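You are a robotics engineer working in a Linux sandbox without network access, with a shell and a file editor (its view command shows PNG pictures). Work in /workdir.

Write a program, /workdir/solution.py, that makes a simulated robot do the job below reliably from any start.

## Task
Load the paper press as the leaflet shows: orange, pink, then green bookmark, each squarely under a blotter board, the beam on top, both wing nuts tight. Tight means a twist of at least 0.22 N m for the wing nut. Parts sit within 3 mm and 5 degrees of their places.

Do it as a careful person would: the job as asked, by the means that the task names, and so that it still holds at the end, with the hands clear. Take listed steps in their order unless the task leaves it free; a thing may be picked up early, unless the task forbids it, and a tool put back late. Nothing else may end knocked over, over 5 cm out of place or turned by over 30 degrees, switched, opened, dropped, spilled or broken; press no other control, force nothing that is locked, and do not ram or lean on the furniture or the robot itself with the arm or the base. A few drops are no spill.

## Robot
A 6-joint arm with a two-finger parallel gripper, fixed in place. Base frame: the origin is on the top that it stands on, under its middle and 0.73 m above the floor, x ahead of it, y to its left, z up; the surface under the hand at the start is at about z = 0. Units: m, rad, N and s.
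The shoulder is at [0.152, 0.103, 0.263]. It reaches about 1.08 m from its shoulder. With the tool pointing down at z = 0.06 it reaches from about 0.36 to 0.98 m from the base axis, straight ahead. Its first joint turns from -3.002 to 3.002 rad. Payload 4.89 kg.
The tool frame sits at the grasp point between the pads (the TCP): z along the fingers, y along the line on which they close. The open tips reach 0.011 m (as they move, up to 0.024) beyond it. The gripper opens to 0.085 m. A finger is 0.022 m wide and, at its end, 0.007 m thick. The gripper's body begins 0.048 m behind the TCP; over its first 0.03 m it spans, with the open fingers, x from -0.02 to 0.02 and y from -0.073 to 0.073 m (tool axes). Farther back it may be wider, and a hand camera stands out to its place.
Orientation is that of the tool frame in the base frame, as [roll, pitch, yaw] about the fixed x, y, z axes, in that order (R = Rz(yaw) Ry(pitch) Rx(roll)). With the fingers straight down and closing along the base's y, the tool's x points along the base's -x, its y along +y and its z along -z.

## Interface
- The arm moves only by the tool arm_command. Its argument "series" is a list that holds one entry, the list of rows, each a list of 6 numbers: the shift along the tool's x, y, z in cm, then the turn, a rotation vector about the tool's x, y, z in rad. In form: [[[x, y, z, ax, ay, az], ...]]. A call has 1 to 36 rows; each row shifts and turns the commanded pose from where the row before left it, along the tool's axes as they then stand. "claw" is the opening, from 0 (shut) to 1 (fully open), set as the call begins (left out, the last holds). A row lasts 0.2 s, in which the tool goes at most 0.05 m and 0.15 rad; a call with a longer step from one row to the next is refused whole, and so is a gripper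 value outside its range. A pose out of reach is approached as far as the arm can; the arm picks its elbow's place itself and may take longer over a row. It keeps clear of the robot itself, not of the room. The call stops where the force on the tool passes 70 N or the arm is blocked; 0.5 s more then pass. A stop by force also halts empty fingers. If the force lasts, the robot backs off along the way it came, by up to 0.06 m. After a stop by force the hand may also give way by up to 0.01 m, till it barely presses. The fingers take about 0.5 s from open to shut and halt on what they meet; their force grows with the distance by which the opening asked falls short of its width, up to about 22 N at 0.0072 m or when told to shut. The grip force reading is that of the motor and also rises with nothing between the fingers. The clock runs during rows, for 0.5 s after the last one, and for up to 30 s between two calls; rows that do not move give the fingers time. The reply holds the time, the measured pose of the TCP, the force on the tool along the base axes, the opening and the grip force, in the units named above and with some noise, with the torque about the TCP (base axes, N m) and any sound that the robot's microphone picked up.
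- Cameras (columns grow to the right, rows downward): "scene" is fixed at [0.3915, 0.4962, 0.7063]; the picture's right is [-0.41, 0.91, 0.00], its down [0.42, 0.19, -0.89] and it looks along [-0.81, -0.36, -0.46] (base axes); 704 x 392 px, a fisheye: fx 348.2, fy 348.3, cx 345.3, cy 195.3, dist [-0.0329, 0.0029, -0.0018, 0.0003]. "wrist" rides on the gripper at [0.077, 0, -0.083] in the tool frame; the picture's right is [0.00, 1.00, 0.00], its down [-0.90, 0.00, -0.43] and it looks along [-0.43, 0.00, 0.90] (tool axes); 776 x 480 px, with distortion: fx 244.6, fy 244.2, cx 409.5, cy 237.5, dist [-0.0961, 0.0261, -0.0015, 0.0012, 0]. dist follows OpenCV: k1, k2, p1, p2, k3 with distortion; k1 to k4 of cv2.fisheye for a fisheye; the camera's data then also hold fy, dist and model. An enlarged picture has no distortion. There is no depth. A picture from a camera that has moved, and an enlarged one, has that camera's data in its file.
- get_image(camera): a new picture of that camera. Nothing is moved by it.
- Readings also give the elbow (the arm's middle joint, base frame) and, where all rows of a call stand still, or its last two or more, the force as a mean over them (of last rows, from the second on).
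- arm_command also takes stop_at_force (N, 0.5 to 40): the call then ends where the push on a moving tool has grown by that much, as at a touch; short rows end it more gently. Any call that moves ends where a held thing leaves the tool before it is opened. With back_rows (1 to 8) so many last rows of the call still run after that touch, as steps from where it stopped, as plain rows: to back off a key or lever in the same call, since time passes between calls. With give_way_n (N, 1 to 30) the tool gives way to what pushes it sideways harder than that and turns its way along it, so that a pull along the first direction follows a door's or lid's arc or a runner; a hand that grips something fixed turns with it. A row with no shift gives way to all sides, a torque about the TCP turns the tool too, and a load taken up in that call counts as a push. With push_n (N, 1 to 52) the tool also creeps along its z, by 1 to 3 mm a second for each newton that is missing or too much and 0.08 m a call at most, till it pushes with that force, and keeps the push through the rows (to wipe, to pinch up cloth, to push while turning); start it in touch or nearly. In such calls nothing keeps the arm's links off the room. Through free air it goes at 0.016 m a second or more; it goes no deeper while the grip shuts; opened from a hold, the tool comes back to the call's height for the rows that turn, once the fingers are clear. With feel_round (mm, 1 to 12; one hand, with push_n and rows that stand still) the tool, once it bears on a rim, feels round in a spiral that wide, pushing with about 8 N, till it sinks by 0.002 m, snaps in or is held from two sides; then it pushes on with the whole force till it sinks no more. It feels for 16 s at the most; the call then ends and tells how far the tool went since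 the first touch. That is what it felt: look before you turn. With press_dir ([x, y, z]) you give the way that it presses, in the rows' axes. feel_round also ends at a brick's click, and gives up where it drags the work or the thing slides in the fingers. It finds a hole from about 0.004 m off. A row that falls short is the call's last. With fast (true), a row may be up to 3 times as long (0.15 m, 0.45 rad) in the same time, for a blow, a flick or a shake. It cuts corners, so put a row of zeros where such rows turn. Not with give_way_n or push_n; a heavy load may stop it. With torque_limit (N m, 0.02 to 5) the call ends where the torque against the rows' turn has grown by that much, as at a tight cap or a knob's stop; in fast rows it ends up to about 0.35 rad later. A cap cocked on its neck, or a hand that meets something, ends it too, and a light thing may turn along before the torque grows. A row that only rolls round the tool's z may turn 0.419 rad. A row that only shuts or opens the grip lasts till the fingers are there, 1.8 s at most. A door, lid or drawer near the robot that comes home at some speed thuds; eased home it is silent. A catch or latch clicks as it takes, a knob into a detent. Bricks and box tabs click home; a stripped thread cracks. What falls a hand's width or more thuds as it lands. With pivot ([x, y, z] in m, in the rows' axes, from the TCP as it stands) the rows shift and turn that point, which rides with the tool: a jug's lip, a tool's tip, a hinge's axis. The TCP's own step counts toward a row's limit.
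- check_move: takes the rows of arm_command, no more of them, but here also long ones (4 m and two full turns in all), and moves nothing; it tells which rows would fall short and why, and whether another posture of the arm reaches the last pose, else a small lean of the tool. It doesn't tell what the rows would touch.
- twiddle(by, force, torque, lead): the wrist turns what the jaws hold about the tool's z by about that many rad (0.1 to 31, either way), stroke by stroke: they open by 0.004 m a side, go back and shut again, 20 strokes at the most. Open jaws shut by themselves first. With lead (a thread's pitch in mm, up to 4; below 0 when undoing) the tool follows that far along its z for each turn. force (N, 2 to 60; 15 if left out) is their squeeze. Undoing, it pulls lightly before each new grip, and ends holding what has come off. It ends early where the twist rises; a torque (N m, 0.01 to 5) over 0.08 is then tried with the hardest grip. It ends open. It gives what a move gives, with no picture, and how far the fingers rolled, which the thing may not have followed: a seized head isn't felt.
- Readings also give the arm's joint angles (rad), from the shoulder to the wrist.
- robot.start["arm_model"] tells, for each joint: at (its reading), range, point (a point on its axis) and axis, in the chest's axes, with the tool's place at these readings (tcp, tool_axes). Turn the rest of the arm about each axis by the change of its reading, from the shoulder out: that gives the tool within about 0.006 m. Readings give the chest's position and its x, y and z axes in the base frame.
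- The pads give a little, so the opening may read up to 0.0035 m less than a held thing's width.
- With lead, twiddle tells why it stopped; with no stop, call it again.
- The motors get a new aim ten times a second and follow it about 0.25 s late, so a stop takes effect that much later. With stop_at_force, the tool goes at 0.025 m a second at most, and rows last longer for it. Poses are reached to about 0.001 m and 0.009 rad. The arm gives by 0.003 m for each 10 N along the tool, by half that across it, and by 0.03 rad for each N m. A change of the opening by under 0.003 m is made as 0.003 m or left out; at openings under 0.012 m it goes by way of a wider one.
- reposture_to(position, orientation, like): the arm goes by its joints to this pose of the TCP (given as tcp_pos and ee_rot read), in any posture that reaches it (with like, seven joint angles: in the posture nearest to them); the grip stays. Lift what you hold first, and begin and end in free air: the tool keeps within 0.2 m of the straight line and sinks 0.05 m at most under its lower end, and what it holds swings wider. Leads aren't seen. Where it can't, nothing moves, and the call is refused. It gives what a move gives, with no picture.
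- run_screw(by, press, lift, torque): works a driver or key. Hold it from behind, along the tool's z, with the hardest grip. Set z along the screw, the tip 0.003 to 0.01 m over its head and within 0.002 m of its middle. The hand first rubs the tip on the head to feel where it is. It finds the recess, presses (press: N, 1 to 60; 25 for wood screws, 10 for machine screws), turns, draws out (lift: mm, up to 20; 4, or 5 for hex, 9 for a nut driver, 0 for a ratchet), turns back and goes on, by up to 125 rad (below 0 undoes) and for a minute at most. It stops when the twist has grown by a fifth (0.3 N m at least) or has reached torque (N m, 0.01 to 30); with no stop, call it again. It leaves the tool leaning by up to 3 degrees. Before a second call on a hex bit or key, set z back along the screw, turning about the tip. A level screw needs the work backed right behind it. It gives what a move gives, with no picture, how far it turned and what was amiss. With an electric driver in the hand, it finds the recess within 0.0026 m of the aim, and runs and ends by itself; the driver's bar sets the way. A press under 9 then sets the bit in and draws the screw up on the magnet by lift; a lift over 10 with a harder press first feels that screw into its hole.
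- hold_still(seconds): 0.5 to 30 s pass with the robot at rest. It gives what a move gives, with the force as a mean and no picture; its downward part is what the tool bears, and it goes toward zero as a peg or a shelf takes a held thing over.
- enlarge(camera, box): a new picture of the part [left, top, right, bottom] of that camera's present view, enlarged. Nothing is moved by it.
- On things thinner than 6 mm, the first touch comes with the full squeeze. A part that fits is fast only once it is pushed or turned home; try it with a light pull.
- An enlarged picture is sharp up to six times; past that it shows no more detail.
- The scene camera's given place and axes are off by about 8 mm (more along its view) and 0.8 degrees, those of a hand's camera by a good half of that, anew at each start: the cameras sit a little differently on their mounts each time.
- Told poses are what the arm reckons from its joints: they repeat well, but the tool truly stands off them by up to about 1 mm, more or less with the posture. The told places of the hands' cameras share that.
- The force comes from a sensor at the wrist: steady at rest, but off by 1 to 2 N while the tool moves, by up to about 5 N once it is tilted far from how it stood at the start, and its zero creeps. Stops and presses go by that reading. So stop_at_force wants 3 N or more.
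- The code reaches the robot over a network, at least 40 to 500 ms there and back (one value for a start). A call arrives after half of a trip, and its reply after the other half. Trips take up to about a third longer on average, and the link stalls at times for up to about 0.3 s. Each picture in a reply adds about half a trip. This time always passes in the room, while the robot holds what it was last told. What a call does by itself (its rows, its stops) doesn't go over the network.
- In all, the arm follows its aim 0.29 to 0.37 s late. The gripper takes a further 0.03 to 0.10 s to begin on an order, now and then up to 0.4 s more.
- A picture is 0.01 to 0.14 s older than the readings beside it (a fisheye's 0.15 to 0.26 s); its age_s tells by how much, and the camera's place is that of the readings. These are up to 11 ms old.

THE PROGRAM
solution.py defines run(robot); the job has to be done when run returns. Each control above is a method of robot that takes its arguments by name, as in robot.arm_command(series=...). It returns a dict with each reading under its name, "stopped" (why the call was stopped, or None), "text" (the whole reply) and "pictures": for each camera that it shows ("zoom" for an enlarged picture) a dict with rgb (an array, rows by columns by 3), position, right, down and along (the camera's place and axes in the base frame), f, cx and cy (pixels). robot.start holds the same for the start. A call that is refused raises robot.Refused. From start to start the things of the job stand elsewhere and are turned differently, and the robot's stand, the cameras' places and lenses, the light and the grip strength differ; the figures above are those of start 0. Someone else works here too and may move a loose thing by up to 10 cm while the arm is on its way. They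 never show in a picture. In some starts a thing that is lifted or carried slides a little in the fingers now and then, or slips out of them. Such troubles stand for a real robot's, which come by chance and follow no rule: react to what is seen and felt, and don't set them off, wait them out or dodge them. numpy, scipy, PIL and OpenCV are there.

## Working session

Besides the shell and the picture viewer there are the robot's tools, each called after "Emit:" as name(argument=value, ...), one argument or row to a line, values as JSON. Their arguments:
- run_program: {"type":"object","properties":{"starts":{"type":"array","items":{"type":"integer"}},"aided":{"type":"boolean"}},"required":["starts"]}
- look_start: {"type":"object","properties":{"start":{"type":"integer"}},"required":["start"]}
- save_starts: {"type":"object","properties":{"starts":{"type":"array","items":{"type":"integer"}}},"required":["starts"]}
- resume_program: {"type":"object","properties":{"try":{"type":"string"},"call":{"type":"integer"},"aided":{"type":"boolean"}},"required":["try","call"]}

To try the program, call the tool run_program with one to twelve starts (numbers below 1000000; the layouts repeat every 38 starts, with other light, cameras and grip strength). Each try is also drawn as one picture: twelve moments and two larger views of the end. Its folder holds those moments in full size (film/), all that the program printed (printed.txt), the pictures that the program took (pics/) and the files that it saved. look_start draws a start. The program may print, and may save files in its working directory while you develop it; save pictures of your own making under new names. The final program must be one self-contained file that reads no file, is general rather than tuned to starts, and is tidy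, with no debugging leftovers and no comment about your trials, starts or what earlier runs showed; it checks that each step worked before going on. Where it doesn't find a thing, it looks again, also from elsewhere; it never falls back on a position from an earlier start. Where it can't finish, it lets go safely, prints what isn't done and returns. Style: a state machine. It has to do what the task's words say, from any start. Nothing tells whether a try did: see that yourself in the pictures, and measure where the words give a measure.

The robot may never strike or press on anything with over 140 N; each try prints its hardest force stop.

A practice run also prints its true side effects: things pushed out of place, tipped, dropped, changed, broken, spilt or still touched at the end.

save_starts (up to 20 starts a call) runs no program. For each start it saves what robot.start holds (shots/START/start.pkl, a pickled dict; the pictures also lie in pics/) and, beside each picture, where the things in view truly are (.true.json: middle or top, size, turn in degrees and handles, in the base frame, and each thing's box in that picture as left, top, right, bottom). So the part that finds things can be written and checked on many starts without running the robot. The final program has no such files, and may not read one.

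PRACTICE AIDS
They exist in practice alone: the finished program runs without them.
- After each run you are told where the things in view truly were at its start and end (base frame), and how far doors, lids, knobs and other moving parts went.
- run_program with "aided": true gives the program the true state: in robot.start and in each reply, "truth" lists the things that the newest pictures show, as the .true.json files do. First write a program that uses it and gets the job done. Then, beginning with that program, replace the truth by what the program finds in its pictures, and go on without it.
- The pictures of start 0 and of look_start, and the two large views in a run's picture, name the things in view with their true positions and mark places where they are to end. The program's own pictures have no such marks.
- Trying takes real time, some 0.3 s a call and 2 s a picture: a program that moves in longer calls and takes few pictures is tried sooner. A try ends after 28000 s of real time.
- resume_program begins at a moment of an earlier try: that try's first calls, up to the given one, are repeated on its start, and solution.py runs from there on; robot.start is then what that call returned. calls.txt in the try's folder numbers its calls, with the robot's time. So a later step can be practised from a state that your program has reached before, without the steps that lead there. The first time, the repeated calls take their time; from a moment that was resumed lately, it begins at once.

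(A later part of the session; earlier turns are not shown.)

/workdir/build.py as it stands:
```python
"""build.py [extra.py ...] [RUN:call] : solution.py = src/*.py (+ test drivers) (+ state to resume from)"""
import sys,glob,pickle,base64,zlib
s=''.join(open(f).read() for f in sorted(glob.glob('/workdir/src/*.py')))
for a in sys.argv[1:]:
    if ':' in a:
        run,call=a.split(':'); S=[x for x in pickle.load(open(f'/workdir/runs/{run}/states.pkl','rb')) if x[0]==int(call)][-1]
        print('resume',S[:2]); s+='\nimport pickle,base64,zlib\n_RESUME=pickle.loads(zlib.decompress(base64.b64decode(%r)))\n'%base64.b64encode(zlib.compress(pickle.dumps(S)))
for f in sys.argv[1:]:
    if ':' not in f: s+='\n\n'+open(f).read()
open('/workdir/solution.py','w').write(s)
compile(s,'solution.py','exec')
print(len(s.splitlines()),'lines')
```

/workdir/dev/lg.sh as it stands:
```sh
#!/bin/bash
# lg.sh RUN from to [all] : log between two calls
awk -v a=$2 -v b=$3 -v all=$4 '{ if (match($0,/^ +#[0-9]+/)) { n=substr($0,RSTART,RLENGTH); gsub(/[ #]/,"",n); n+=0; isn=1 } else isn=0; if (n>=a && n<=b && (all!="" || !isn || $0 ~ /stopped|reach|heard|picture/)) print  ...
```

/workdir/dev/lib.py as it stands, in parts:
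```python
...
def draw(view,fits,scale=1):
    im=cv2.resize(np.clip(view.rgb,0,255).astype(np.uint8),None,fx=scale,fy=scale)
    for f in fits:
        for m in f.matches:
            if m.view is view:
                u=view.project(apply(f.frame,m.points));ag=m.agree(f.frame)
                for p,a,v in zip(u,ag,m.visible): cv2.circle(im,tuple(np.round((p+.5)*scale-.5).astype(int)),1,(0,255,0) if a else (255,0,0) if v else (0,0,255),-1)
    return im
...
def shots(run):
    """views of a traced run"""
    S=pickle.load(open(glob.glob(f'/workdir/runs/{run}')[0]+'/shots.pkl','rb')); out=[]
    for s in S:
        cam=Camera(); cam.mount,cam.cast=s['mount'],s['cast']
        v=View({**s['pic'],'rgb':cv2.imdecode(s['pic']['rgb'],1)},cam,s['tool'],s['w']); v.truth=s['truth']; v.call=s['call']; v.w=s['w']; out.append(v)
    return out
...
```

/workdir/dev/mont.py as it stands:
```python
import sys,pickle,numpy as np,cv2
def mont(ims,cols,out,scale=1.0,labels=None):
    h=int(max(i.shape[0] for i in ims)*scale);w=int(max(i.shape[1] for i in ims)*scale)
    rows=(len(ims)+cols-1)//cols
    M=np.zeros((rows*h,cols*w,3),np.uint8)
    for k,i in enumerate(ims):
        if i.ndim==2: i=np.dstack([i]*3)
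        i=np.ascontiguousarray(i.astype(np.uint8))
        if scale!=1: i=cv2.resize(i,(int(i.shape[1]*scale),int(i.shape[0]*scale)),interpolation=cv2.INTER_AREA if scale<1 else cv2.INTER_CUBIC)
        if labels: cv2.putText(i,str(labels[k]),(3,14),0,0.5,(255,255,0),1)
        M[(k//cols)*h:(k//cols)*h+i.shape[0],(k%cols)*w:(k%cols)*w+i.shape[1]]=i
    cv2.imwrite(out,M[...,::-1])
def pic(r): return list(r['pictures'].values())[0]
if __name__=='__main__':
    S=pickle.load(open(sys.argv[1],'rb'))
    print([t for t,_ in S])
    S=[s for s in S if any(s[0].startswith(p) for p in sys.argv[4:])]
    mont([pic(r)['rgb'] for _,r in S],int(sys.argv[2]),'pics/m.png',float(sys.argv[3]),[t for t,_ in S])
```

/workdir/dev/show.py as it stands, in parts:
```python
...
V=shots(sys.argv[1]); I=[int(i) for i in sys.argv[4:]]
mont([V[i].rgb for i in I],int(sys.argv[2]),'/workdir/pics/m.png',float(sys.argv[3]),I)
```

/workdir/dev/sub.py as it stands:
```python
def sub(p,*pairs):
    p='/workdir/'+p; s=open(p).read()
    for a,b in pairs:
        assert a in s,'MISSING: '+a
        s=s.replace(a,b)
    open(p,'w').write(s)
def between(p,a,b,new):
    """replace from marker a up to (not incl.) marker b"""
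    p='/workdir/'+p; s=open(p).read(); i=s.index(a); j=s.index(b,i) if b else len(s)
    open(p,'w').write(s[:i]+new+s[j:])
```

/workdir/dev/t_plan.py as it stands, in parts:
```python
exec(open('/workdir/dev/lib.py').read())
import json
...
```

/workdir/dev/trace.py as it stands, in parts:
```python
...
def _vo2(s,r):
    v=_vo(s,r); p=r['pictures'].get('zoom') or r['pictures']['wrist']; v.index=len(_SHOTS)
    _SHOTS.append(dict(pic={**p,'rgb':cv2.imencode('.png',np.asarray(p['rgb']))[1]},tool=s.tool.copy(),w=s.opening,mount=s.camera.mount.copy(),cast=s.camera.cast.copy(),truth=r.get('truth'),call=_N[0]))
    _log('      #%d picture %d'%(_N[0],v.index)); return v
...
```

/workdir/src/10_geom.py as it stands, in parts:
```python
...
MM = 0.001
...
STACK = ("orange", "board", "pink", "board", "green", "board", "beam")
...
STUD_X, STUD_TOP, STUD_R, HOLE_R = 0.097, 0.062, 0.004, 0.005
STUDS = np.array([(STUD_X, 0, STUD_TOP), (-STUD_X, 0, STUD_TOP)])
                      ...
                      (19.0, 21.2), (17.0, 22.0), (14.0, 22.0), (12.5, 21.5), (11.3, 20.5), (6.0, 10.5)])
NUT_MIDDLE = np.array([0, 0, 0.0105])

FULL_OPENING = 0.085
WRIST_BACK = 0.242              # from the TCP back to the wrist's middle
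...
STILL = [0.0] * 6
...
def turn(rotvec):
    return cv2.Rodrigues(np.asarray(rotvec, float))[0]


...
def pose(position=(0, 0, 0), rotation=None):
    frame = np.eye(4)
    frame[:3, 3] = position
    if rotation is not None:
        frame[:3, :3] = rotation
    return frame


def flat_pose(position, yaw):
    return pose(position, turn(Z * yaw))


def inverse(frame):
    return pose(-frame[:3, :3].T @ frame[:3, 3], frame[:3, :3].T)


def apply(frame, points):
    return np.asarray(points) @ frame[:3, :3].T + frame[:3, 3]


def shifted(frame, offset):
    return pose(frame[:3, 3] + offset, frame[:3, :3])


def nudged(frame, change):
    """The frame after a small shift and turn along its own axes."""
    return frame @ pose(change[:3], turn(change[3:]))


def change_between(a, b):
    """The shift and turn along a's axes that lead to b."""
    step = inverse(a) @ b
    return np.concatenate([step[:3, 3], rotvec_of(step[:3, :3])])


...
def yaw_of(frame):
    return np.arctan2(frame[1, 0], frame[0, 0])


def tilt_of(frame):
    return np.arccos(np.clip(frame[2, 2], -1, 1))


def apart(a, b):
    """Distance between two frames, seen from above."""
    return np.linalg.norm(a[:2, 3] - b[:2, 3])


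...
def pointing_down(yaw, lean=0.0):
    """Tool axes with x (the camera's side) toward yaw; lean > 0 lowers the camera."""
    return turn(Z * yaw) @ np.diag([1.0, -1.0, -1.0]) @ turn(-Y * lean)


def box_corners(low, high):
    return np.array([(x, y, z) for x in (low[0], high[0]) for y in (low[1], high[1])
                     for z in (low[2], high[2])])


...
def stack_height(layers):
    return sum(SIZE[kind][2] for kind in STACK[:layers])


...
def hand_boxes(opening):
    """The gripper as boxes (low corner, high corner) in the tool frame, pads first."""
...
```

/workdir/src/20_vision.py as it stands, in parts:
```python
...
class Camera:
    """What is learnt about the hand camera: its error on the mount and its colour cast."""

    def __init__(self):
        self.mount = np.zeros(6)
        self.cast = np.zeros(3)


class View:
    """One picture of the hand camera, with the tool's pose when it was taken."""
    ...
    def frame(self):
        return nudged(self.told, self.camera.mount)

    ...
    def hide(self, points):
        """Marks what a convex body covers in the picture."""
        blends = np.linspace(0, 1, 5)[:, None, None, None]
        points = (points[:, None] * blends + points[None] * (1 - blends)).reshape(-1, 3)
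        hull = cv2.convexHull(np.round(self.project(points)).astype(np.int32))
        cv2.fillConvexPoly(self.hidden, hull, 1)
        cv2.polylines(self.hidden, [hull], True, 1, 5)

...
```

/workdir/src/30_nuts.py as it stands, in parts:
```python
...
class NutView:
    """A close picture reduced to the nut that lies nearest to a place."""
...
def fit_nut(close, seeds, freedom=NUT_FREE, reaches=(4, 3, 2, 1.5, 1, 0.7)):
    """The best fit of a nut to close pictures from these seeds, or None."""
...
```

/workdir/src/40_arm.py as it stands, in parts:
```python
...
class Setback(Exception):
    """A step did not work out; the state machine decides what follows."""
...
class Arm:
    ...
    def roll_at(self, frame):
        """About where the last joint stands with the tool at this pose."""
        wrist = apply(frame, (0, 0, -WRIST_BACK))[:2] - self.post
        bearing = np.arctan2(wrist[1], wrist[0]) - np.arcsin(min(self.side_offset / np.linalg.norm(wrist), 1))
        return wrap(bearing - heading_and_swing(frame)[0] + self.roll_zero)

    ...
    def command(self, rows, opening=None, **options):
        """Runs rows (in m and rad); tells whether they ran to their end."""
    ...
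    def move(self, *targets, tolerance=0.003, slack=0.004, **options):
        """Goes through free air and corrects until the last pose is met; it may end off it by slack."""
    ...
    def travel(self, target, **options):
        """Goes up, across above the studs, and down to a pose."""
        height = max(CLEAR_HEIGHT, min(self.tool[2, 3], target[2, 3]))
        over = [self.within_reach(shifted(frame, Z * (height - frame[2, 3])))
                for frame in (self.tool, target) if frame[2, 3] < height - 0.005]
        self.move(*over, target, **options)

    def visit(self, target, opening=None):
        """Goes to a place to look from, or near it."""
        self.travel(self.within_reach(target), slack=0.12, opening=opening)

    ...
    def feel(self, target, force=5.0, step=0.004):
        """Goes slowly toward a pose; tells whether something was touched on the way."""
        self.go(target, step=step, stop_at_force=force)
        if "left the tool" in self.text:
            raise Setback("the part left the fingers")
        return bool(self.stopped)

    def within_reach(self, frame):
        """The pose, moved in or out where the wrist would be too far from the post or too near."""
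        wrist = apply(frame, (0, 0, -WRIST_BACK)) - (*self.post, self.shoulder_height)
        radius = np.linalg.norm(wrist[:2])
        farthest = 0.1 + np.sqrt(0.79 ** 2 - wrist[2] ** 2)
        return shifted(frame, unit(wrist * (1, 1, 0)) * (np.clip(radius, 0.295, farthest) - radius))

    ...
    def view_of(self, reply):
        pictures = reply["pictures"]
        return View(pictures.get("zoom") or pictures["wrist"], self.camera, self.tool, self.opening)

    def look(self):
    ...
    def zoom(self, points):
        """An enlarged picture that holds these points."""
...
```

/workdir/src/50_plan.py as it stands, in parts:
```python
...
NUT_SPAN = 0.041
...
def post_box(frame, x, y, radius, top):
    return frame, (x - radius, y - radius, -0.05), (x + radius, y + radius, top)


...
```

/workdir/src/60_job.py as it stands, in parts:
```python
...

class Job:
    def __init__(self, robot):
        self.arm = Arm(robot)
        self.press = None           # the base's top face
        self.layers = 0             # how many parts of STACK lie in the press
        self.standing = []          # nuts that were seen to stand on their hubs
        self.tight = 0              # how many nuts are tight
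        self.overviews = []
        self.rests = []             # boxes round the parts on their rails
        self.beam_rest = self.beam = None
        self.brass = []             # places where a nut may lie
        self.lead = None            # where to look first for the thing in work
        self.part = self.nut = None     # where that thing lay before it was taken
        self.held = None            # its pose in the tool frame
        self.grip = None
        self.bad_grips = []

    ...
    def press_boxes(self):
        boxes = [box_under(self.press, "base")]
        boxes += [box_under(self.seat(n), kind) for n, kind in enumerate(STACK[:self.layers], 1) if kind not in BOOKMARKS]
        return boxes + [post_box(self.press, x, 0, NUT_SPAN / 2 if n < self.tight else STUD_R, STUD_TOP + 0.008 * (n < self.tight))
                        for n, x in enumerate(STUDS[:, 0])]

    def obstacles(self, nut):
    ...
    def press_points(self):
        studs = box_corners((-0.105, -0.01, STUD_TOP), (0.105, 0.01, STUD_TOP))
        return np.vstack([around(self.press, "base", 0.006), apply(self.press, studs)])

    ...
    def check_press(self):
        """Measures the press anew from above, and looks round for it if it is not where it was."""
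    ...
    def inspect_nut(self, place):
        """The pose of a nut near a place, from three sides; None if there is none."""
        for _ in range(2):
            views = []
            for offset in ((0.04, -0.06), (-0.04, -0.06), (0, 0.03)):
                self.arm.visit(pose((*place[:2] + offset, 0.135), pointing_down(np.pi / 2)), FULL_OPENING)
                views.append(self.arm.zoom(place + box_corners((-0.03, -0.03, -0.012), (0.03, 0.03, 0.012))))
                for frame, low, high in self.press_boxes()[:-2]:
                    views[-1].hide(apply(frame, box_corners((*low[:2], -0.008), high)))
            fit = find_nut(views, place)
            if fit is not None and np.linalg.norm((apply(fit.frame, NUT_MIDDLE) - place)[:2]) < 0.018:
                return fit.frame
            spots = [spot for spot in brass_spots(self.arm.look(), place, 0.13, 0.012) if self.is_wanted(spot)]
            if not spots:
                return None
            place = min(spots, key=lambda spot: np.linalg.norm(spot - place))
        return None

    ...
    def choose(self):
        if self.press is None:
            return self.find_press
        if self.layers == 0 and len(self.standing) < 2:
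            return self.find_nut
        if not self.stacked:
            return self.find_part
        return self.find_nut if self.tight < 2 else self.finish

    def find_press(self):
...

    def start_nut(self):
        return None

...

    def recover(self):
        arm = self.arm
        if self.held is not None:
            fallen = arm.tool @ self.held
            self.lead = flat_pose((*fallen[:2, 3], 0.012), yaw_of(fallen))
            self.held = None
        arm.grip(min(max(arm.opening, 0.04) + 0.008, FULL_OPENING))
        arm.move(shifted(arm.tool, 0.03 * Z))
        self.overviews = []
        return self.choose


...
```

```bash
cd /workdir; cat > /tmp/e.py <<'E'
exec(open('/workdir/dev/sub.py').read())
sub('src/20_vision.py',
('''    """What is learnt about the hand camera: its error on the mount and its colour cast."""

    def __init__(self):
        self.mount = np.zeros(6)
        self.cast = np.zeros(3)
''','''    """What is learnt about the hand camera: its error on the mount, its colour cast,
    and the offset of its told places from the tool's readings."""

    def __init__(self):
        self.mount, self.cast, self.offset = np.zeros(6), np.zeros(3), np.zeros(3)
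        self.terms, self.gaps = 0.2 * np.eye(5)[:2], np.zeros(2)

    def compare(self, position, tool):
        """Takes note of a told place; gives how far the tool has crept since its reading."""
        self.terms = np.vstack([self.terms, np.hstack([np.eye(3)[:, :2], tool[:3, :3]])])
        self.gaps = np.append(self.gaps, position - tool[:3, 3])
        solution = np.linalg.lstsq(self.terms, self.gaps, rcond=None)[0]
        self.offset[:2] = solution[:2]
        return self.gaps[-3:] - self.terms[-3:] @ solution
'''),
('return nudged(self.told, self.camera.mount)','return nudged(shifted(self.told, -self.camera.offset), self.camera.mount)'))
sub('src/40_arm.py',
('''        pictures = reply["pictures"]
        return View(pictures.get("zoom") or pictures["wrist"], self.camera, self.tool, self.opening)
''','''        picture = reply["pictures"].get("zoom") or reply["pictures"]["wrist"]
        crept = self.camera.compare(picture["position"], self.tool)
        self.tool, self.aim = shifted(self.tool, crept), shifted(self.aim, crept)
        return View(picture, self.camera, self.tool, self.opening)
'''))
sub('dev/trace.py',("cast=s.camera.cast.copy(),","cast=s.camera.cast.copy(),offset=s.camera.offset.copy(),"))
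sub('dev/lib.py',("cam.mount,cam.cast=s['mount'],s['cast']","cam.mount,cam.cast,cam.offset=s['mount'],s['cast'],s.get('offset',np.zeros(3))"))
E
python /tmp/e.py
cat > /tmp/a.py <<'E'
exec(open('/workdir/dev/lib.py').read())
V=shots('023_start7')
out=[]
for i in (4,5,6,7,8):
    v=V[i]; tool=shifted(v.tool,v.told[:3,3]-apply(v.tool,(.07685,0,-.08263)))
    g=tool@pose((0,0,0.0299),np.array([[0,1,0],[1,0,0],[0,0,-1.]]))
    v.hidden[:]=0
    for low,high in hand_boxes(v.w)[:-1]: v.hide(apply(tool,box_corners(low,high)))
    c=NutView(v,apply(g,NUT_MIDDLE))
    for fr in ((0.001,0.003,0.002,0.2,0.02,0.02),(0.001,0.003,0.0,0.2,0.0,0.02),(0.001,0.003,0.0,0.0,0.0,0.02)):
        f=fit_nut([c],[g],fr); print(i,None if f is None else (change_between(g,f.frame)*[1e3,1e3,1e3,57.3,57.3,57.3],'%.2f %.2f'%(f.score,f.overlap)))
    out.append(draw(c.view,[f]))
mont(out,3,'/workdir/pics/m.png',.65,[4,5,6,7,8])
E
python /tmp/a.py
```

```text
4 (array([-0.65, -3.23, -4.01, -2.48, -1.02, -0.03]), '0.91 0.93')
4 (array([-0.53, -0.94,  0.  , -2.24, -0.01, -0.74]), '0.69 0.91')
4 (array([-0.54, -0.7 ,  0.  , -0.  ,  0.  , -0.8 ]), '0.69 0.91')
5 (array([-0.69, -0.22,  0.12, -0.12,  0.33, -0.09]), '0.91 0.93')
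5 (array([-0.66, -0.31, -0.01, -0.19, -0.  ,  0.15]), '0.90 0.94')
5 (array([-0.67, -0.29,  0.  , -0.  , -0.  ,  0.16]), '0.91 0.93')
6 (array([-0.66,  1.2 ,  1.81,  0.93,  1.53, -0.9 ]), '0.80 0.62')
6 (array([-0.73, -0.18, -0.  , -1.58,  0.  ,  0.45]), '0.81 0.63')
6 (array([-0.78,  0.  , -0.  ,  0.  , -0.  ,  0.62]), '0.81 0.63')
7 (array([-0.91, -1.13, -2.  , -0.12,  2.92, -1.72]), '0.86 0.95')
7 (array([-0.82,  0.24,  0.  ,  1.28,  0.  ,  0.7 ]), '0.84 0.94')
7 (array([-0.71,  0.09,  0.  , -0.  ,  0.  ,  0.39]), '0.86 0.94')
8 (array([-0.16, -0.79, -1.33, -0.03, -1.84,  1.2 ]), '0.86 0.87')
8 (array([-0.2 ,  0.13, -0.01,  1.32, -0.  , -0.23]), '0.89 0.86')
8 (array([-0.27,  0.  , -0.  , -0.  ,  0.  , -0.07]), '0.87 0.86')
```

View /workdir/pics/m.png

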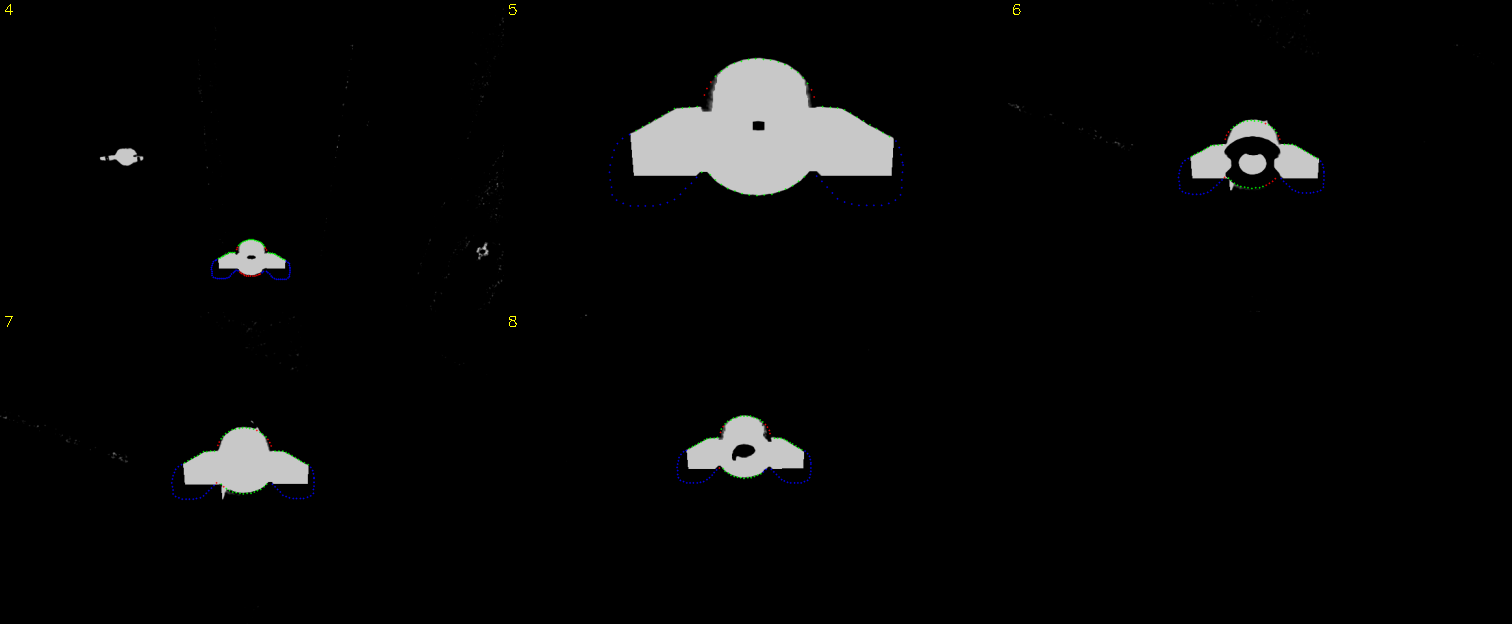

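```bash
cd /workdir; cat > /tmp/e.py <<'E'
exec(open('/workdir/dev/sub.py').read())
sub('src/10_geom.py',
('''NUT_MIDDLE = np.array([0, 0, 0.0105])
''','''NUT_MIDDLE = np.array([0, 0, 0.0105])
PITCH, LEAD_IN = 0.00125, 0.007         # a nut drops that far over its stud before the thread takes
'''))
sub('src/40_arm.py',
('''    def within_reach(self, frame):''','''    def roll_by(self, angle, step=0.4, **options):
        """Turns the tool about its own axis; tells whether it got all the way."""
        count = int(np.ceil(abs(angle) / step))
        return self.command([(0, 0, 0, 0, 0, angle / max(count, 1))] * count + [STILL], **options)

    def within_reach(self, frame):'''))
sub('src/60_job.py',
('''        self.tight = 0              # how many nuts are tight
''','''        self.threaded = []          # the nuts on the studs, in the frame of the press
        self.run_down = 0           # how many of them are down at the beam
        self.tight = 0              # how many steps of TIGHTENING are done
'''),
('''        return boxes + [post_box(self.press, x, 0, NUT_SPAN / 2 if n < self.tight else STUD_R, STUD_TOP + 0.008 * (n < self.tight))
                        for n, x in enumerate(STUDS[:, 0])]
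''','''        tops = [(NUT_SPAN / 2, nut[2, 3] + 0.022) for nut in self.threaded] + [(STUD_R, STUD_TOP)] * 2
        return boxes + [post_box(self.press, x, 0, *top) for x, top in zip(STUDS[:, 0], tops)]
'''),
('''        return self.find_nut if self.tight < 2 else self.finish
''','''        if self.run_down < len(self.threaded):
            return self.screw_down
        if len(self.threaded) < 2:
            return self.find_nut
        return self.tighten if self.tight < len(TIGHTENING) else self.finish
'''),
('''

class Job:''','''
NUT_GRIP_HEIGHT = 0.030     # of the TCP over the hub's foot
ROLL_LIMIT = 2.9
# Stud and twist (N m).  One nut alone would tip the beam, so both are run down and then tightened in turn.
TIGHTENING = ((1, 0.15), (0, 0.35), (1, 0.35), (0, 0.35))


class Job:'''))
between('src/60_job.py','    def start_nut(self):','    def recover(self):','''    def check_held_nut(self):
        """Whether the nut sits in the fingers as it was taken."""
        guess = self.arm.tool @ self.held
        view = self.arm.zoom(apply(guess, box_corners((-0.028, -0.015, -0.003), (0.028, 0.015, 0.025))))
        view.hidden[:] = 0
        close = NutView(view, apply(guess, NUT_MIDDLE))
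        fit = fit_nut([close], [view.tool @ self.held], (0.001, 0.003, 0.0003, 0.2, 0.005, 0.02)) if close.valid else None
        if fit is None:
            return False
        change = change_between(view.tool @ self.held, fit.frame)
        print("held nut", change * (1e3, 1e3, 1e3, 57, 57, 57), fit.score, fit.overlap)
        return abs(change[1]) < 0.0015 and abs(change[3]) < 0.07

    def start_nut(self):
        """Sets the held nut on the free stud and works it down to where the thread begins."""
        arm = self.arm
        self.check_press()
        stud = apply(self.press, STUDS[len(self.threaded)])
        axes = pointing_down(yaw_of(self.press))
        for offset in MM * np.array([(0, 0), (1.3, 0), (-1.3, 0), (0, 1.3), (0, -1.3)]):
            on_top = pose(stud - axes @ (self.held[:3, 3] + (*offset, 0)), axes)
            arm.travel(shifted(on_top, 0.012 * Z), step=0.03)
            if not self.check_held_nut():
                return self.park_nut
            arm.move(shifted(on_top, 0.003 * Z), step=0.01, tolerance=0.0006)
            arm.feel(shifted(on_top, -(LEAD_IN + 0.002) * Z), 4, 0.002)
            for angle in (-0.8, 0.8, -0.8, 0.8):
                print("sunk", (on_top[2, 3] - arm.tool[2, 3]) * 1e3, arm.force)
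                if on_top[2, 3] - arm.tool[2, 3] > LEAD_IN - 0.002:
                    nut = inverse(self.press) @ arm.tool @ self.held
                    self.threaded.append(flat_pose(STUDS[len(self.threaded)] - LEAD_IN * Z, yaw_of(nut)))
                    self.held = None
                    return self.screw_down
                arm.roll_by(angle, 0.15, push_n=5)
            arm.move(shifted(arm.tool, 0.012 * Z), step=0.006)
        return self.park_nut

    def stroke(self, index, most, step, **options):
        """Takes a nut on its stud anew and turns it by up to an angle; tells whether the twist stopped it."""
        arm, nut = self.arm, self.press @ self.threaded[index]
        grip = min((nut @ pose(Z * (NUT_GRIP_HEIGHT - 0.0003), pointing_down(side * np.pi / 2)) for side in (-1, 1)),
                   key=lambda grip: (arm.roll_at(grip) + ROLL_LIMIT) % (2 * np.pi))
        arm.grip(NUT_SPAN + 0.011)
        if apart(arm.tool, grip) < 0.004 and arm.tool[2, 3] < grip[2, 3] + 0.004:
            arm.roll_by(arm.roll_at(grip) - arm.roll)
            arm.move(grip, tolerance=0.001)
        else:
            arm.move(shifted(arm.tool, Z * max(nut[2, 3] + 0.065 - arm.tool[2, 3], 0)), shifted(grip, 0.035 * Z))
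            arm.move(shifted(grip, 0.018 * Z), tolerance=0.001)
            if arm.feel(grip):
                raise Setback("the fingers came down on a wing nut")
        rest = arm.torque[2]
        arm.grip(0)
        if not arm.holds or abs(arm.opening - NUT_SPAN) > 0.0025:
            raise Setback("the fingers did not get the wing nut on its stud")
        before = arm.roll
        arm.roll_by(min(most, ROLL_LIMIT - arm.roll), step, **options)
        turned = arm.roll - before
        self.threaded[index] = self.threaded[index] @ flat_pose(-Z * PITCH * turned / (2 * np.pi), -turned)
        print("stroke", index, "%.2f z %.2f T %.2f rest %.2f w %.1f" % (turned, self.threaded[index][2, 3] * 1e3, arm.torque[2], rest, arm.opening * 1e3), arm.force, (arm.stopped or "")[:30])
        if arm.stopped and "torque" not in arm.stopped:
            raise Setback(arm.stopped.split(";")[0])
        return bool(arm.stopped)

    def screw_down(self):
        """Runs the newest nut down until it is just short of the beam."""
        index = self.run_down
        gap = self.threaded[index][2, 3] - stack_height(len(STACK)) - 0.0007
        if gap < 0.0001:
            self.run_down += 1
            if len(self.threaded) < 2:
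                self.leave_nut()
            return self.choose
        starting = self.threaded[index][2, 3] > STUD_TOP - LEAD_IN - 0.001
        options = {"push_n": 4} if starting else {}
        if self.stroke(index, 2 * np.pi * gap / PITCH, 0.3, torque_limit=0.2, **options):
            raise Setback("a wing nut is stuck on its stud")
        return self.screw_down

    def leave_nut(self):
        self.arm.grip(NUT_SPAN + 0.014)
        self.arm.move(shifted(self.arm.tool, 0.04 * Z), step=0.02)

    def tighten(self):
        index, torque = TIGHTENING[self.tight]
        if self.stroke(index, np.pi, 0.08 if self.tight < 2 else 0.04, torque_limit=torque):
            self.tight += 1
        elif self.threaded[index][2, 3] < stack_height(len(STACK)) - 0.003:
            raise Setback("a wing nut does not get tight")
        return self.choose

    def finish(self):
        self.leave_nut()
        self.check_press()
        self.arm.visit(self.press @ pose((-0.012, 0.105, 0.11), pointing_down(0))); self.arm.zoom(self.press_points())
        return None

''')
E
python /tmp/e.py; python build.py dev/trace.py
```

```text
1587 lines
```

Emit:
run_program(
  starts=[7],
  aided=true,
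)

```text
start 7: the program ran to its end; ended at 615 s after 356 calls; force stops 0; side effects: none; picture: runs/025_start7/film.png
truly, at the start (base frame, m): press base middle [0.245, -0.53, 0.046], turned -90.0 degrees; orange bookmark middle [0.319, -0.274, 0.017], turned -90.0 degrees; blotter board middle [0.237, -0.819, 0.02], turned -94.0 degrees; pink bookmark middle [0.401, -0.274, 0.017], turned -90.0 degrees; blotter board middle [0.319, -0.824, 0.02], turned -94.0 degrees; green bookmark middle [0.237, -0.274, 0.017], turned -90.0 degrees; blotter board middle [0.401, -0.83, 0.02], turned -94.0 degrees; press beam middle [0.415, -0.53, 0.017], turned -90.0 degrees; wing nut middle [0.118, -0.581, 0.009], turned 132.0 degrees; wing nut middle [0.038, -0.641, 0.009], turned 144.0 degrees; bookmark rest middle [0.319, -0.274, 0.008], turned -90.0 degrees; press leaflet middle [0.562, -0.53, 0.133], turned -89.0 degrees; orange t-shirt middle [0.301, 0.053, 0.036], its own corners (two of the hem, then the upper outer ends) [[0.305, -0.026, 0.005], [0.297, 0.046, 0.005], [0.399, 0.102, 0.005], [0.224, -0.002, 0.005]], the middle of its top edge [0.324, 0.137, 0.009], 21% lying open; shirt basket middle [0.31, 0.05, 0.043], turned 0.0 degrees; beam rest middle [0.385, -0.53, 0.008], turned -90.0 degrees
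truly, at the end (base frame, m): press base middle [0.245, -0.53, 0.046], turned -90.0 degrees; blotter board middle [0.245, -0.529, 0.036], turned -90.0 degrees; blotter board middle [0.246, -0.53, 0.046], turned -90.0 degrees; blotter board middle [0.245, -0.53, 0.056], turned -90.0 degrees; press beam middle [0.245, -0.531, 0.069], turned -90.0 degrees; wing nut middle [0.11, -0.515, 0.011], turned -179.0 degrees; wing nut middle [0.061, -0.602, 0.011], turned -180.0 degrees; blotter rest middle [0.319, -0.824, 0.008], turned -94.0 degrees
setback: the beam caught on a stud
setback: the beam was not found
setback: the beam was not found
setback: the beam is out of reach
setback: the beam was not found
setback: the beam was not found
setback: the beam was not found
```

```bash
cd /workdir; grep -n "STATE" runs/025_start7/log.txt | tail -22 | head -9; bash dev/lg.sh 025 236 256 a | head -50
```

```text
344:== STATE lay_part at call 187
364:== STATE check_layer at call 199
371:== STATE find_part at call 201
383:== STATE take_part at call 206
392:== STATE lay_part at call 213
412:== STATE check_layer at call 224
419:== STATE find_part at call 226
427:== STATE take_part at call 228
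437:== STATE lay_part at call 236
 #236 t412.6 (413.9 -530.7 144.5|-0.4 0.1 89.7) w43.9 g41.0 F[ 0.2  0.5 -1.2] Tz0.010 q6 0.38 
 < take_part lay_part  (0.0s)
== STATE lay_part at call 236
> lay_part
 #237 t415.3 (138.7 -542.6 140.2|0.1 0.3 89.7) w43.9 g41.2 F[ 0.5  0.4 -0.7] Tz0.020 q6 -0.10 
 #238 picture 65
 < press_is_unchanged True  (0.1s)
 #239 picture 66
 < measure_held 0.0009 (-0.1 0.0 9.5|0.1 0.4 -0.3) (0.5s)
 #240 t418.6 (243.9 -530.4 139.5|-0.0 0.2 89.7) w43.9 g41.6 F[-0.3  0.1 -0.9] Tz0.010 q6 0.10 
> align 0.0360 0.0100
 #241 t420.2 (242.6 -530.1 123.2|-0.3 0.4 89.7) w43.9 g41.5 F[ 0.3  0.2 -0.5] Tz0.020 q6 0.10 
 #242 t421.5 (242.6 -530.2 123.2|-0.3 0.4 89.7) w43.9 g41.4 F[ 0.5  0.3 -0.6] Tz0.030 q6 0.10 
 #243 t422.9 (243.9 -531.0 123.6|-0.3 0.4 89.7) w43.9 g41.5 F[ 0.3  0.5 -0.8] Tz0.020 q6 0.10 
 #244 t424.2 (243.2 -529.9 123.1|-0.3 0.4 89.7) w43.9 g41.2 F[ 0.2  0.2 -0.6] Tz0.030 q6 0.10 
 #245 picture 67
 < measure_held 0.0030 (0.0 -0.6 11.3|0.2 1.1 -0.1) (0.4s)
 #246 t426.3 (244.0 -530.9 125.4|-0.9 0.6 89.7) w43.9 g40.9 F[ 0.   0.3 -0.5] Tz0.020 q6 0.10 
 #247 t427.6 (244.0 -530.9 125.3|-0.9 0.6 89.7) w43.9 g41.2 F[ 0.1  0.2 -1. ] Tz0.030 q6 0.10 
 #248 picture 68
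 < measure_held 0.0004 (0.2 -0.8 11.4|0.2 1.0 0.0) (0.5s)
 < align None  (1.0s)
 #249 t431.0 (244.5 -530.4 115.7|-1.3 1.0 90.1) w43.9 g41.8 F[-1.   0.4 -1.1] Tz-0.120 q6 0.09 stopped in row 6: FORCE
 ! lay_part SETBACK the beam caught on a stud
== STATE recover at call 249
> recover
 #250 t432.7 (244.8 -530.6 116.5|-1.3 1.0 90.3) w52.0 g0.1 F[0.7 0.  0.1] Tz0.020 q6 0.09
 #251 t434.0 (244.6 -530.3 146.9|-1.4 1.1 90.3) w52.0 g0.1 F[ 0.2  0.4 -0.5] Tz0.020 q6 0.09 
 < recover choose  (0.0s)
== STATE find_part at call 251
> find_part
> inspect beam (243.7 -530.5 12.0|0.0 0.0 90.1)
 #252 t435.4 (243.9 -542.6 139.8|-0.1 0.1 90.3) w60.1 g0.1 F[0.2 0.7 0.4] Tz0.020 q6 0.09 
 #253 picture 69
 #254 picture 70
 < find_parts []  (2.1s)
 < inspect None  (2.3s)
 #255 t442.6 (329.8 -529.2 330.6|-35.6 -0.0 -176.4) w85.2 g0.0 F[-1.1  0.8 -1.9] Tz0.070 q6 -1.15 
 #256 picture 71
 < find_parts []  (1.6s)
```

```bash
cd /workdir; cat > dev/x_set.py <<'E'
def _find_part(self):
    self.layers+=1; self.lead=None; return self.choose
Job.find_part=_find_part
E
python build.py 025_start7:251 dev/x_set.py dev/trace.py
```

```text
resume (251, 'find_part')
1595 lines
```

Emit:
resume_program(
  try="025_start7",
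  call=251,
  aided=true,
)

```text
start 7: the program ran to its end; ended at 767 s after 183 calls; force stops 0; side effects: press nut1 is still touched; picture: runs/026_start7/film.png
truly, at the start (base frame, m): press base middle [0.245, -0.53, 0.046], turned -90.0 degrees; orange bookmark middle [0.319, -0.274, 0.017], turned -90.0 degrees; blotter board middle [0.237, -0.819, 0.02], turned -94.0 degrees; pink bookmark middle [0.401, -0.274, 0.017], turned -90.0 degrees; blotter board middle [0.319, -0.824, 0.02], turned -94.0 degrees; green bookmark middle [0.237, -0.274, 0.017], turned -90.0 degrees; blotter board middle [0.401, -0.83, 0.02], turned -94.0 degrees; press beam middle [0.415, -0.53, 0.017], turned -90.0 degrees; wing nut middle [0.118, -0.581, 0.009], turned 132.0 degrees; wing nut middle [0.038, -0.641, 0.009], turned 144.0 degrees; bookmark rest middle [0.319, -0.274, 0.008], turned -90.0 degrees; press leaflet middle [0.562, -0.53, 0.133], turned -89.0 degrees; orange t-shirt middle [0.301, 0.053, 0.036], its own corners (two of the hem, then the upper outer ends) [[0.305, -0.026, 0.005], [0.297, 0.046, 0.005], [0.399, 0.102, 0.005], [0.224, -0.002, 0.005]], the middle of its top edge [0.324, 0.137, 0.009], 21% lying open; shirt basket middle [0.31, 0.05, 0.043], turned 0.0 degrees; beam rest middle [0.385, -0.53, 0.008], turned -90.0 degrees
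truly, at the end (base frame, m): press base middle [0.244, -0.53, 0.046], turned -90.0 degrees; blotter board middle [0.244, -0.529, 0.036], turned -90.0 degrees; blotter board middle [0.245, -0.53, 0.046], turned -90.0 degrees; blotter board middle [0.244, -0.529, 0.056], turned -90.0 degrees; press beam middle [0.244, -0.53, 0.069], turned -90.0 degrees; wing nut middle [0.244, -0.433, 0.09], turned 164.0 degrees; wing nut middle [0.244, -0.627, 0.096], turned 159.0 degrees; beam rest middle [0.385, -0.53, 0.008], turned -90.0 degrees; blotter rest middle [0.319, -0.824, 0.008], turned -94.0 degrees; press leaflet middle [0.562, -0.53, 0.133], turned -89.0 degrees; bookmark rest middle [0.319, -0.274, 0.008], turned -90.0 degrees
held nut [-0.74 -1.35 -0.87 -1.66  1.37 -0.48] 0.83 0.8980477223427332
sunk 7.162170156600298 [0.6 0.  0.8]
stroke 0 2.78 z 54.45 T 0.08 rest 0.03 w 40.8 [-0.8  4.5  3.8] 
stroke 0 3.14 z 53.82 T 0.08 rest 0.04 w 40.8 [1.8 9.2 4.8] 
stroke 0 3.15 z 53.19 T 0.05 rest 0.00 w 40.8 [-2.7  6.6  1.4] 
stroke 0 3.15 z 52.57 T 0.05 rest 0.03 w 40.8 [-0.8  2.4  0.3] 
stroke 0 3.14 z 51.94 T 0.07 rest 0.04 w 40.8 [1.7 6.9 0.2] 
stroke 0 3.14 z 51.32 T 0.06 rest 0.01 w 40.8 [0.8 7.2 2.4] 
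stroke 0 3.14 z 50.69 T 0.05 rest 0.05 w 40.8 [-1.4  3.8  1. ] 
stroke 0 3.14 z 50.07 T 0.05 rest 0.04 w 40.8 [-3.3  8.6  2.7] 
stroke 0 3.15 z 49.44 T 0.06 rest 0.03 w 40.8 [-1.7  5.7  1.8] 
stroke 0 3.14 z 48.82 T 0.06 rest 0.02 w 40.8 [-1.5  5.7  1.6] 
stroke 0 0.59 z 48.70 T 0.03 rest 0.04 w 40.8 [-1.2  0.6  0.2] 
held nut [ 0.73  2.46 -1.85  1.64 -0.27 -0.56] 0.8 0.8942731277533039
held nut [ 0.97  1.37 -1.08  1.92 -2.66 -0.29] 0.81 0.8846990572878898
sunk 0.16120861168468503 [0.5 0.3 1. ]
sunk 0.261208611684674 [0.3 0.2 4.8]
sunk 2.761208611684676 [ 2.5 -0.5  0. ]
sunk 8.661208611684678 [0.3 0.9 0.3]
setback: the fingers did not get the wing nut on its stud
setback: the fingers did not get the wing nut on its stud
setback: the fingers did not get the wing nut on its stud
setback: the fingers did not get the wing nut on its stud
setback: the fingers did not get the wing nut on its stud
setback: the fingers did not get the wing nut on its stud
setback: the fingers did not get the wing nut on its stud
```

```bash
cd /workdir; grep -n "STATE" runs/026_start7/log.txt | awk '{printf "%s:%s ",$3,$6}'; echo; bash dev/lg.sh 026 274 290 a | grep -v "fit_nut" | cut -c1-150; echo ...; bash dev/lg.sh 026 372 404 a | cut -c1-150
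```

```text
find_part:251 find_nut:251 take_nut:257 start_nut:264 screw_down:276 screw_down:281 screw_down:287 screw_down:292 screw_down:297 screw_down:302 screw_down:307 screw_down:312 screw_down:317 screw_down:322 screw_down:327 screw_down:333 find_nut:335 take_nut:348 start_nut:355 park_nut:359 find_nut:366 take_nut:372 start_nut:379 screw_down:388 recover:392 screw_down:394 recover:399 screw_down:401 recover:406 screw_down:408 recover:413 screw_down:415 recover:420 screw_down:422 recover:427 screw_down:429 
 #274 t466.6 (244.5 -434.4 125.1|0.0 0.1 89.9) w40.8 g41.0 F[0.6 0.3 0.1] Tz0.030 q6 0.12 
 #275 t467.9 (243.2 -434.0 124.1|0.0 0.1 89.9) w40.8 g40.4 F[ 0.3 -0.2  0.3] Tz0.030 q6 0.11 
 #276 t470.2 (244.1 -434.1 114.6|-0.0 0.1 89.9) w40.8 g41.0 F[0.6 0.  0.8] Tz0.040 q6 0.12 stopped in row 7: FORCE
 < start_nut screw_down  (1.1s)
== STATE screw_down at call 276
> screw_down
> stroke 0 31.6673 0.3000
 #277 t471.9 (244.1 -434.0 114.6|-0.0 0.1 89.9) w52.4 g0.1 F[0.5 0.2 0.7] Tz0.020 q6 0.12
 #278 t473.2 (244.1 -434.1 114.6|-0.0 0.1 89.9) w52.4 g0.1 F[0.4 0.5 0.5] Tz0.030 q6 0.12 
 #279 t474.5 (244.1 -434.1 114.6|-0.0 0.1 89.9) w52.4 g0.1 F[0.2 0.  0.9] Tz0.030 q6 0.12 
 #280 t476.3 (244.1 -434.1 114.7|-0.0 0.1 89.9) w40.8 g41.4 F[0.2 0.4 0.6] Tz0.030 q6 0.12
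 #281 t479.4 (243.7 -432.3 114.2|0.1 0.2 -69.5) w40.8 g41.5 F[-0.8  4.5  3.8] Tz0.080 q6 2.90 
 < stroke False  (0.0s)
 < screw_down screw_down  (0.0s)
== STATE screw_down at call 281
> screw_down
> stroke 0 28.8853 0.3000
 #282 t481.9 (243.7 -432.2 114.1|0.0 0.1 -69.5) w52.4 g0.1 F[0.  0.2 0.1] Tz0.050 q6 2.90
 #283 t484.6 (243.4 -433.3 113.4|-0.3 0.1 110.4) w52.4 g0.0 F[0.5 0.2 0.3] Tz0.020 q6 -0.25 
 #284 t486.0 (243.8 -434.3 113.1|-0.1 0.1 110.4) w52.4 g0.1 F[0.2 0.2 0.4] Tz0.040 q6 -0.24 
 #285 t487.3 (243.8 -434.2 114.2|-0.3 0.3 110.3) w52.4 g0.1 F[0.3 0.5 0.1] Tz0.040 q6 -0.24 
 #286 t489.0 (244.4 -434.1 114.6|-0.2 -0.1 110.4) w40.8 g41.2 F[ 5.2 -2.   0.3] Tz0.030 q6 -0.24
 #287 t492.4 (243.6 -432.0 113.8|-0.1 0.3 -69.5) w40.8 g41.0 F[1.8 9.2 4.8] Tz0.080 q6 2.90 
 < stroke False  (0.0s)
 < screw_down screw_down  (0.0s)
== STATE screw_down at call 287
> screw_down
> stroke 0 25.7443 0.3000
 #288 t494.5 (243.7 -432.0 113.8|-0.1 0.3 -69.5) w52.4 g0.1 F[ 0.2 -0.1 -0.1] Tz0.040 q6 2.90
 #289 t497.2 (243.3 -434.0 113.4|0.1 0.1 110.7) w52.4 g0.0 F[0.4 0.1 0.2] Tz0.010 q6 -0.25 
 #290 t498.5 (243.3 -434.0 113.4|0.1 0.2 110.6) w52.4 g0.1 F[0.3 0.1 0.2] Tz0.000 q6 -0.25 
...
 #372 picture 18
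 < fit_nut Fit(58.6 -511.2 -1.2|0.5 3.7 179.4) s0.72 seen1.00 [0.53 0.88 0.85]  (1.7s)
 < fit_nut Fit(58.6 -510.3 0.0|0.0 0.0 179.6) s0.61 seen1.00 [0.65 0.62 0.55]  (0.1s)
 < find_nut Fit(58.6 -510.3 0.0|0.0 0.0 179.6) s0.61 seen1.00 [0.65 0.62 0.55]  (2.4s)
 < inspect_nut (58.6 -510.3 0.0|0.0 0.0 179.6)  (2.6s)
 < find_nut take_nut  (2.6s)
== STATE take_nut at call 372
> take_nut
 #374 t666.3 (58.6 -510.4 129.6|-0.4 0.1 89.7) w49.1 g0.1 F[-0.1  0.5  0.3] Tz0.020 q6 -0.27 
 #375 t668.0 (58.8 -510.2 51.8|-0.3 -0.1 89.2) w49.1 g0.0 F[0.3 0.2 0.4] Tz0.030 q6 -0.26 
 #376 t670.3 (58.9 -510.3 30.5|-0.3 -0.1 89.7) w49.1 g0.0 F[0.3 0.2 0.5] Tz0.030 q6 -0.26 
 #377 t672.0 (58.9 -510.3 30.2|-0.3 -0.1 89.7) w40.8 g23.6 F[0.2 0.1 1.1] Tz0.040 q6 -0.27
 #378 t673.7 (58.9 -510.3 50.1|-0.3 -0.1 89.7) w40.8 g23.2 F[-0.1  0.3 -0.6] Tz0.020 q6 -0.27 
 #379 t675.6 (59.1 -509.6 140.3|-0.3 -0.1 89.7) w40.8 g41.1 F[ 0.3  0.1 -0.4] Tz0.010 q6 -0.27 
 < take_nut start_nut tips True stands False span 0.0410 (58.6 -510.3 29.9|0.0 0.0 89.6) (0.3s)
== STATE start_nut at call 379
> start_nut
 #380 t677.8 (243.0 -549.1 164.2|0.1 0.1 89.7) w40.8 g40.3 F[-0.4  0.1  0. ] Tz0.040 q6 0.09 
 #381 picture 19
 < check_press View (242.7 -530.1 29.9|0.0 0.0 89.9) (0.0s)
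 #382 t680.0 (242.3 -627.3 133.5|-0.0 0.2 89.7) w40.8 g40.5 F[ 0.3  0.5 -0.3] Tz0.020 q6 0.08 
> check_held_nut
 #383 picture 20
 < fit_nut Fit(241.1 -628.6 102.3|4.7 3.0 179.2) s0.81 seen1.00 [0.63 0.88 0.94]  (0.1s)
 < check_held_nut True  (0.1s)
 #384 t681.9 (242.6 -627.4 125.2|0.1 0.1 89.7) w40.8 g40.8 F[0.1 0.  0.5] Tz0.040 q6 0.08 
 #385 t683.5 (242.4 -627.3 121.9|0.1 0.1 89.7) w40.8 g40.0 F[0.5 0.3 1. ] Tz0.050 q6 0.08 stopped in row 4: FORCE
 #386 t685.8 (242.8 -627.8 121.8|-0.1 0.0 135.5) w40.8 g40.8 F[0.3 0.2 4.8] Tz0.050 q6 -0.72 
 #387 t688.2 (243.1 -627.3 119.3|-0.3 -0.3 89.9) w40.8 g40.6 F[ 2.5 -0.5  0. ] Tz0.030 q6 0.08 
 #388 t690.8 (242.8 -626.6 113.4|-0.1 0.1 135.8) w16.8 g41.8 F[0.3 0.9 0.3] Tz0.020 q6 -0.72 stopped in row 7: the held thing left the tool
 < start_nut screw_down  (0.2s)
== STATE screw_down at call 388
> screw_down
> stroke 1 31.6673 0.3000
 #389 t692.7 (242.8 -626.6 113.3|-0.1 0.1 135.8) w51.6 g0.1 F[0.2 0.4 0.2] Tz0.020 q6 -0.72
 #390 t694.0 (242.8 -626.6 113.4|-0.1 0.1 135.8) w51.6 g0.0 F[0.3 0.1 0. ] Tz0.020 q6 -0.72 
 #391 t695.4 (242.9 -626.7 114.1|-0.1 0.1 135.8) w51.6 g0.1 F[ 0.4  0.4 -0.1] Tz0.010 q6 -0.72 
 #392 t697.3 (242.9 -626.7 114.2|-0.1 0.1 135.9) w16.8 g41.6 F[0.6 0.3 0.6] Tz0.040 q6 -0.72
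 ! stroke SETBACK the fingers did not get the wing nut on its stud
 ! screw_down SETBACK the fingers did not get the wing nut on its stud
== STATE recover at call 392
> recover
 #393 t699.0 (242.9 -626.7 114.1|-0.1 0.1 135.9) w47.6 g0.0 F[ 0.6  0.4 -0.2] Tz0.010 q6 -0.72
 #394 t700.4 (242.9 -627.0 144.3|-0.1 0.1 135.9) w47.6 g0.2 F[ 0.   0.1 -0.7] Tz0.030 q6 -0.72 
 < recover choose  (0.0s)
== STATE screw_down at call 394
> screw_down
> stroke 1 31.6673 0.3000
 #395 t702.1 (242.9 -627.0 144.2|-0.1 0.1 135.9) w51.6 g0.1 F[-0.3  0.1 -0.8] Tz0.030 q6 -0.72
 #396 t703.6 (241.8 -627.4 149.5|-0.1 0.1 135.9) w51.6 g0.0 F[ 0.5  0.4 -0.2] Tz0.010 q6 -0.73 
 #397 t704.9 (242.7 -626.7 132.2|-0.2 0.0 135.4) w51.6 g0.0 F[0.1 0.9 0.8] Tz0.010 q6 -0.72 
 #398 t707.0 (242.0 -627.0 114.7|-0.2 0.0 135.4) w51.6 g0.0 F[0.3 0.2 0.7] Tz0.020 q6 -0.72 
 #399 t709.0 (242.3 -626.6 114.9|-0.2 -0.1 135.4) w16.8 g41.9 F[1.7 2.  0.9] Tz0.050 q6 -0.72
 ! stroke SETBACK the fingers did not get the wing nut on its stud
 ! screw_down SETBACK the fingers did not get the wing nut on its stud
== STATE recover at call 399
> recover
 #400 t710.7 (242.8 -627.6 114.8|-0.2 -0.1 135.4) w47.6 g0.1 F[0.2 0.2 0.3] Tz0.040 q6 -0.72
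 #401 t712.0 (242.7 -627.3 145.3|-0.2 -0.1 135.4) w47.6 g0.0 F[ 0.4  0.  -0.3] Tz-0.010 q6 -0.72 
 < recover choose  (0.0s)
== STATE screw_down at call 401
> screw_down
> stroke 1 31.6673 0.3000
 #402 t713.7 (242.7 -627.3 145.2|-0.2 -0.1 135.4) w51.6 g0.0 F[ 0.2  0.1 -0.4] Tz-0.010 q6 -0.72
 #403 t715.3 (242.9 -627.3 149.3|-0.2 -0.1 135.4) w51.6 g0.0 F[ 0.2  0.4 -0.5] Tz0.010 q6 -0.72 
 #404 t716.6 (242.0 -627.1 133.0|0.4 -0.4 135.9) w51.6 g0.0 F[0.  0.2 0.3] Tz0.010 q6 -0.72 
```

```bash
cd /workdir; cat > /tmp/e.py <<'E'
exec(open('/workdir/dev/sub.py').read())
between('src/60_job.py','    def check_held_nut(self):','    def stroke(self','''    def measure_held_nut(self):
        """Finds how the nut sits in the fingers; tells whether it hangs straight enough for a stud."""
        view = self.arm.zoom(apply(self.arm.tool @ self.held, box_corners((-0.028, -0.015, -0.003), (0.028, 0.015, 0.025))))
        view.hidden[:] = 0
        guess = view.tool @ self.held
        close = NutView(view, apply(guess, NUT_MIDDLE))
        fit = fit_nut([close], [guess], (0.003, 0.003, 0, 0.2, 0, 0.02)) if close.valid else None
        if fit is None:
            return False
        slide = apply(fit.frame, NUT_MIDDLE) - apply(guess, NUT_MIDDLE)
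        print("held nut", slide * 1e3, tilt_of(fit.frame), fit.score, fit.overlap)
        self.held = inverse(view.tool) @ shifted(guess, slide)
        return np.linalg.norm(slide) < 0.003 and tilt_of(fit.frame) < 0.08

    def start_nut(self):
        """Sets the held nut on the free stud and works it down to where the thread begins."""
        arm = self.arm
        self.check_press()
        stud = apply(self.press, STUDS[len(self.threaded)])
        axes = pointing_down(yaw_of(self.press) + 1.0)
        for offset in MM * np.array([(0, 0), (1.3, 0), (-1.3, 0), (0, 1.3), (0, -1.3)]):
            arm.travel(pose(stud + 0.012 * Z - axes @ self.held[:3, 3], axes), step=0.03)
            if not self.measure_held_nut():
                return self.park_nut
            on_top = pose(stud - axes @ (self.held[:3, 3] + (*offset, 0)), axes)
            arm.move(shifted(on_top, 0.003 * Z), step=0.01, tolerance=0.0006)
            arm.feel(shifted(on_top, -(LEAD_IN + 0.002) * Z), 4, 0.002)
            for _ in range(5):
                print("sunk", (on_top[2, 3] - arm.tool[2, 3]) * 1e3, arm.force, arm.tool[:3, 3] * 1e3)
                if on_top[2, 3] - arm.tool[2, 3] > LEAD_IN - 0.002:
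                    nut = inverse(self.press) @ arm.tool @ self.held
                    self.threaded.append(flat_pose(STUDS[len(self.threaded)] - LEAD_IN * Z, yaw_of(nut)))
                    self.held = None
                    return self.screw_down
                if not arm.roll_by(0.6, 0.1, push_n=5, torque_limit=0.15):
                    break
            arm.move(shifted(arm.tool, 0.012 * Z), step=0.006)
        return self.park_nut

''')
sub('src/60_job.py',('''        rest = arm.torque[2]
''','''        rest, free = arm.torque[2], arm.force
'''),('''        print("stroke", index''','''        self.press = shifted(self.press, 0.0001 * (arm.force - free) * (1, 1, 0))      # the stud pulls the hand toward its axis
        print("stroke", index'''))
E
python /tmp/e.py
cat >> dev/x_set.py <<'E'
TIGHTENING = ((1, 0.15), (0, 0.35), (1, 0.35), (0, 0.35), (1, 0.35), (0,.5), (1,.5), (1,.7), (1,.9),(1,1.2))
_fin=Job.finish
def _finish(self):
    _fin(self)
    for s in STUDS: self.inspect_nut(apply(self.press,s))
Job.finish=_finish
E
python - <<'E'
exec(open('/workdir/dev/sub.py').read())
sub('src/60_job.py',('''pose((*place[:2] + offset, 0.135), pointing_down(np.pi / 2))''','''pose(place + (*offset, 0.125), pointing_down(np.pi / 2))'''),
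('''                for frame, low, high in self.press_boxes()[:-2]:
''','''                for frame, low, high in self.press_boxes()[:-2] if place[2] < 0.03 else []:
'''))
E
python build.py 025_start7:251 dev/x_set.py dev/trace.py
```

```text
resume (251, 'find_part')
1604 lines
```

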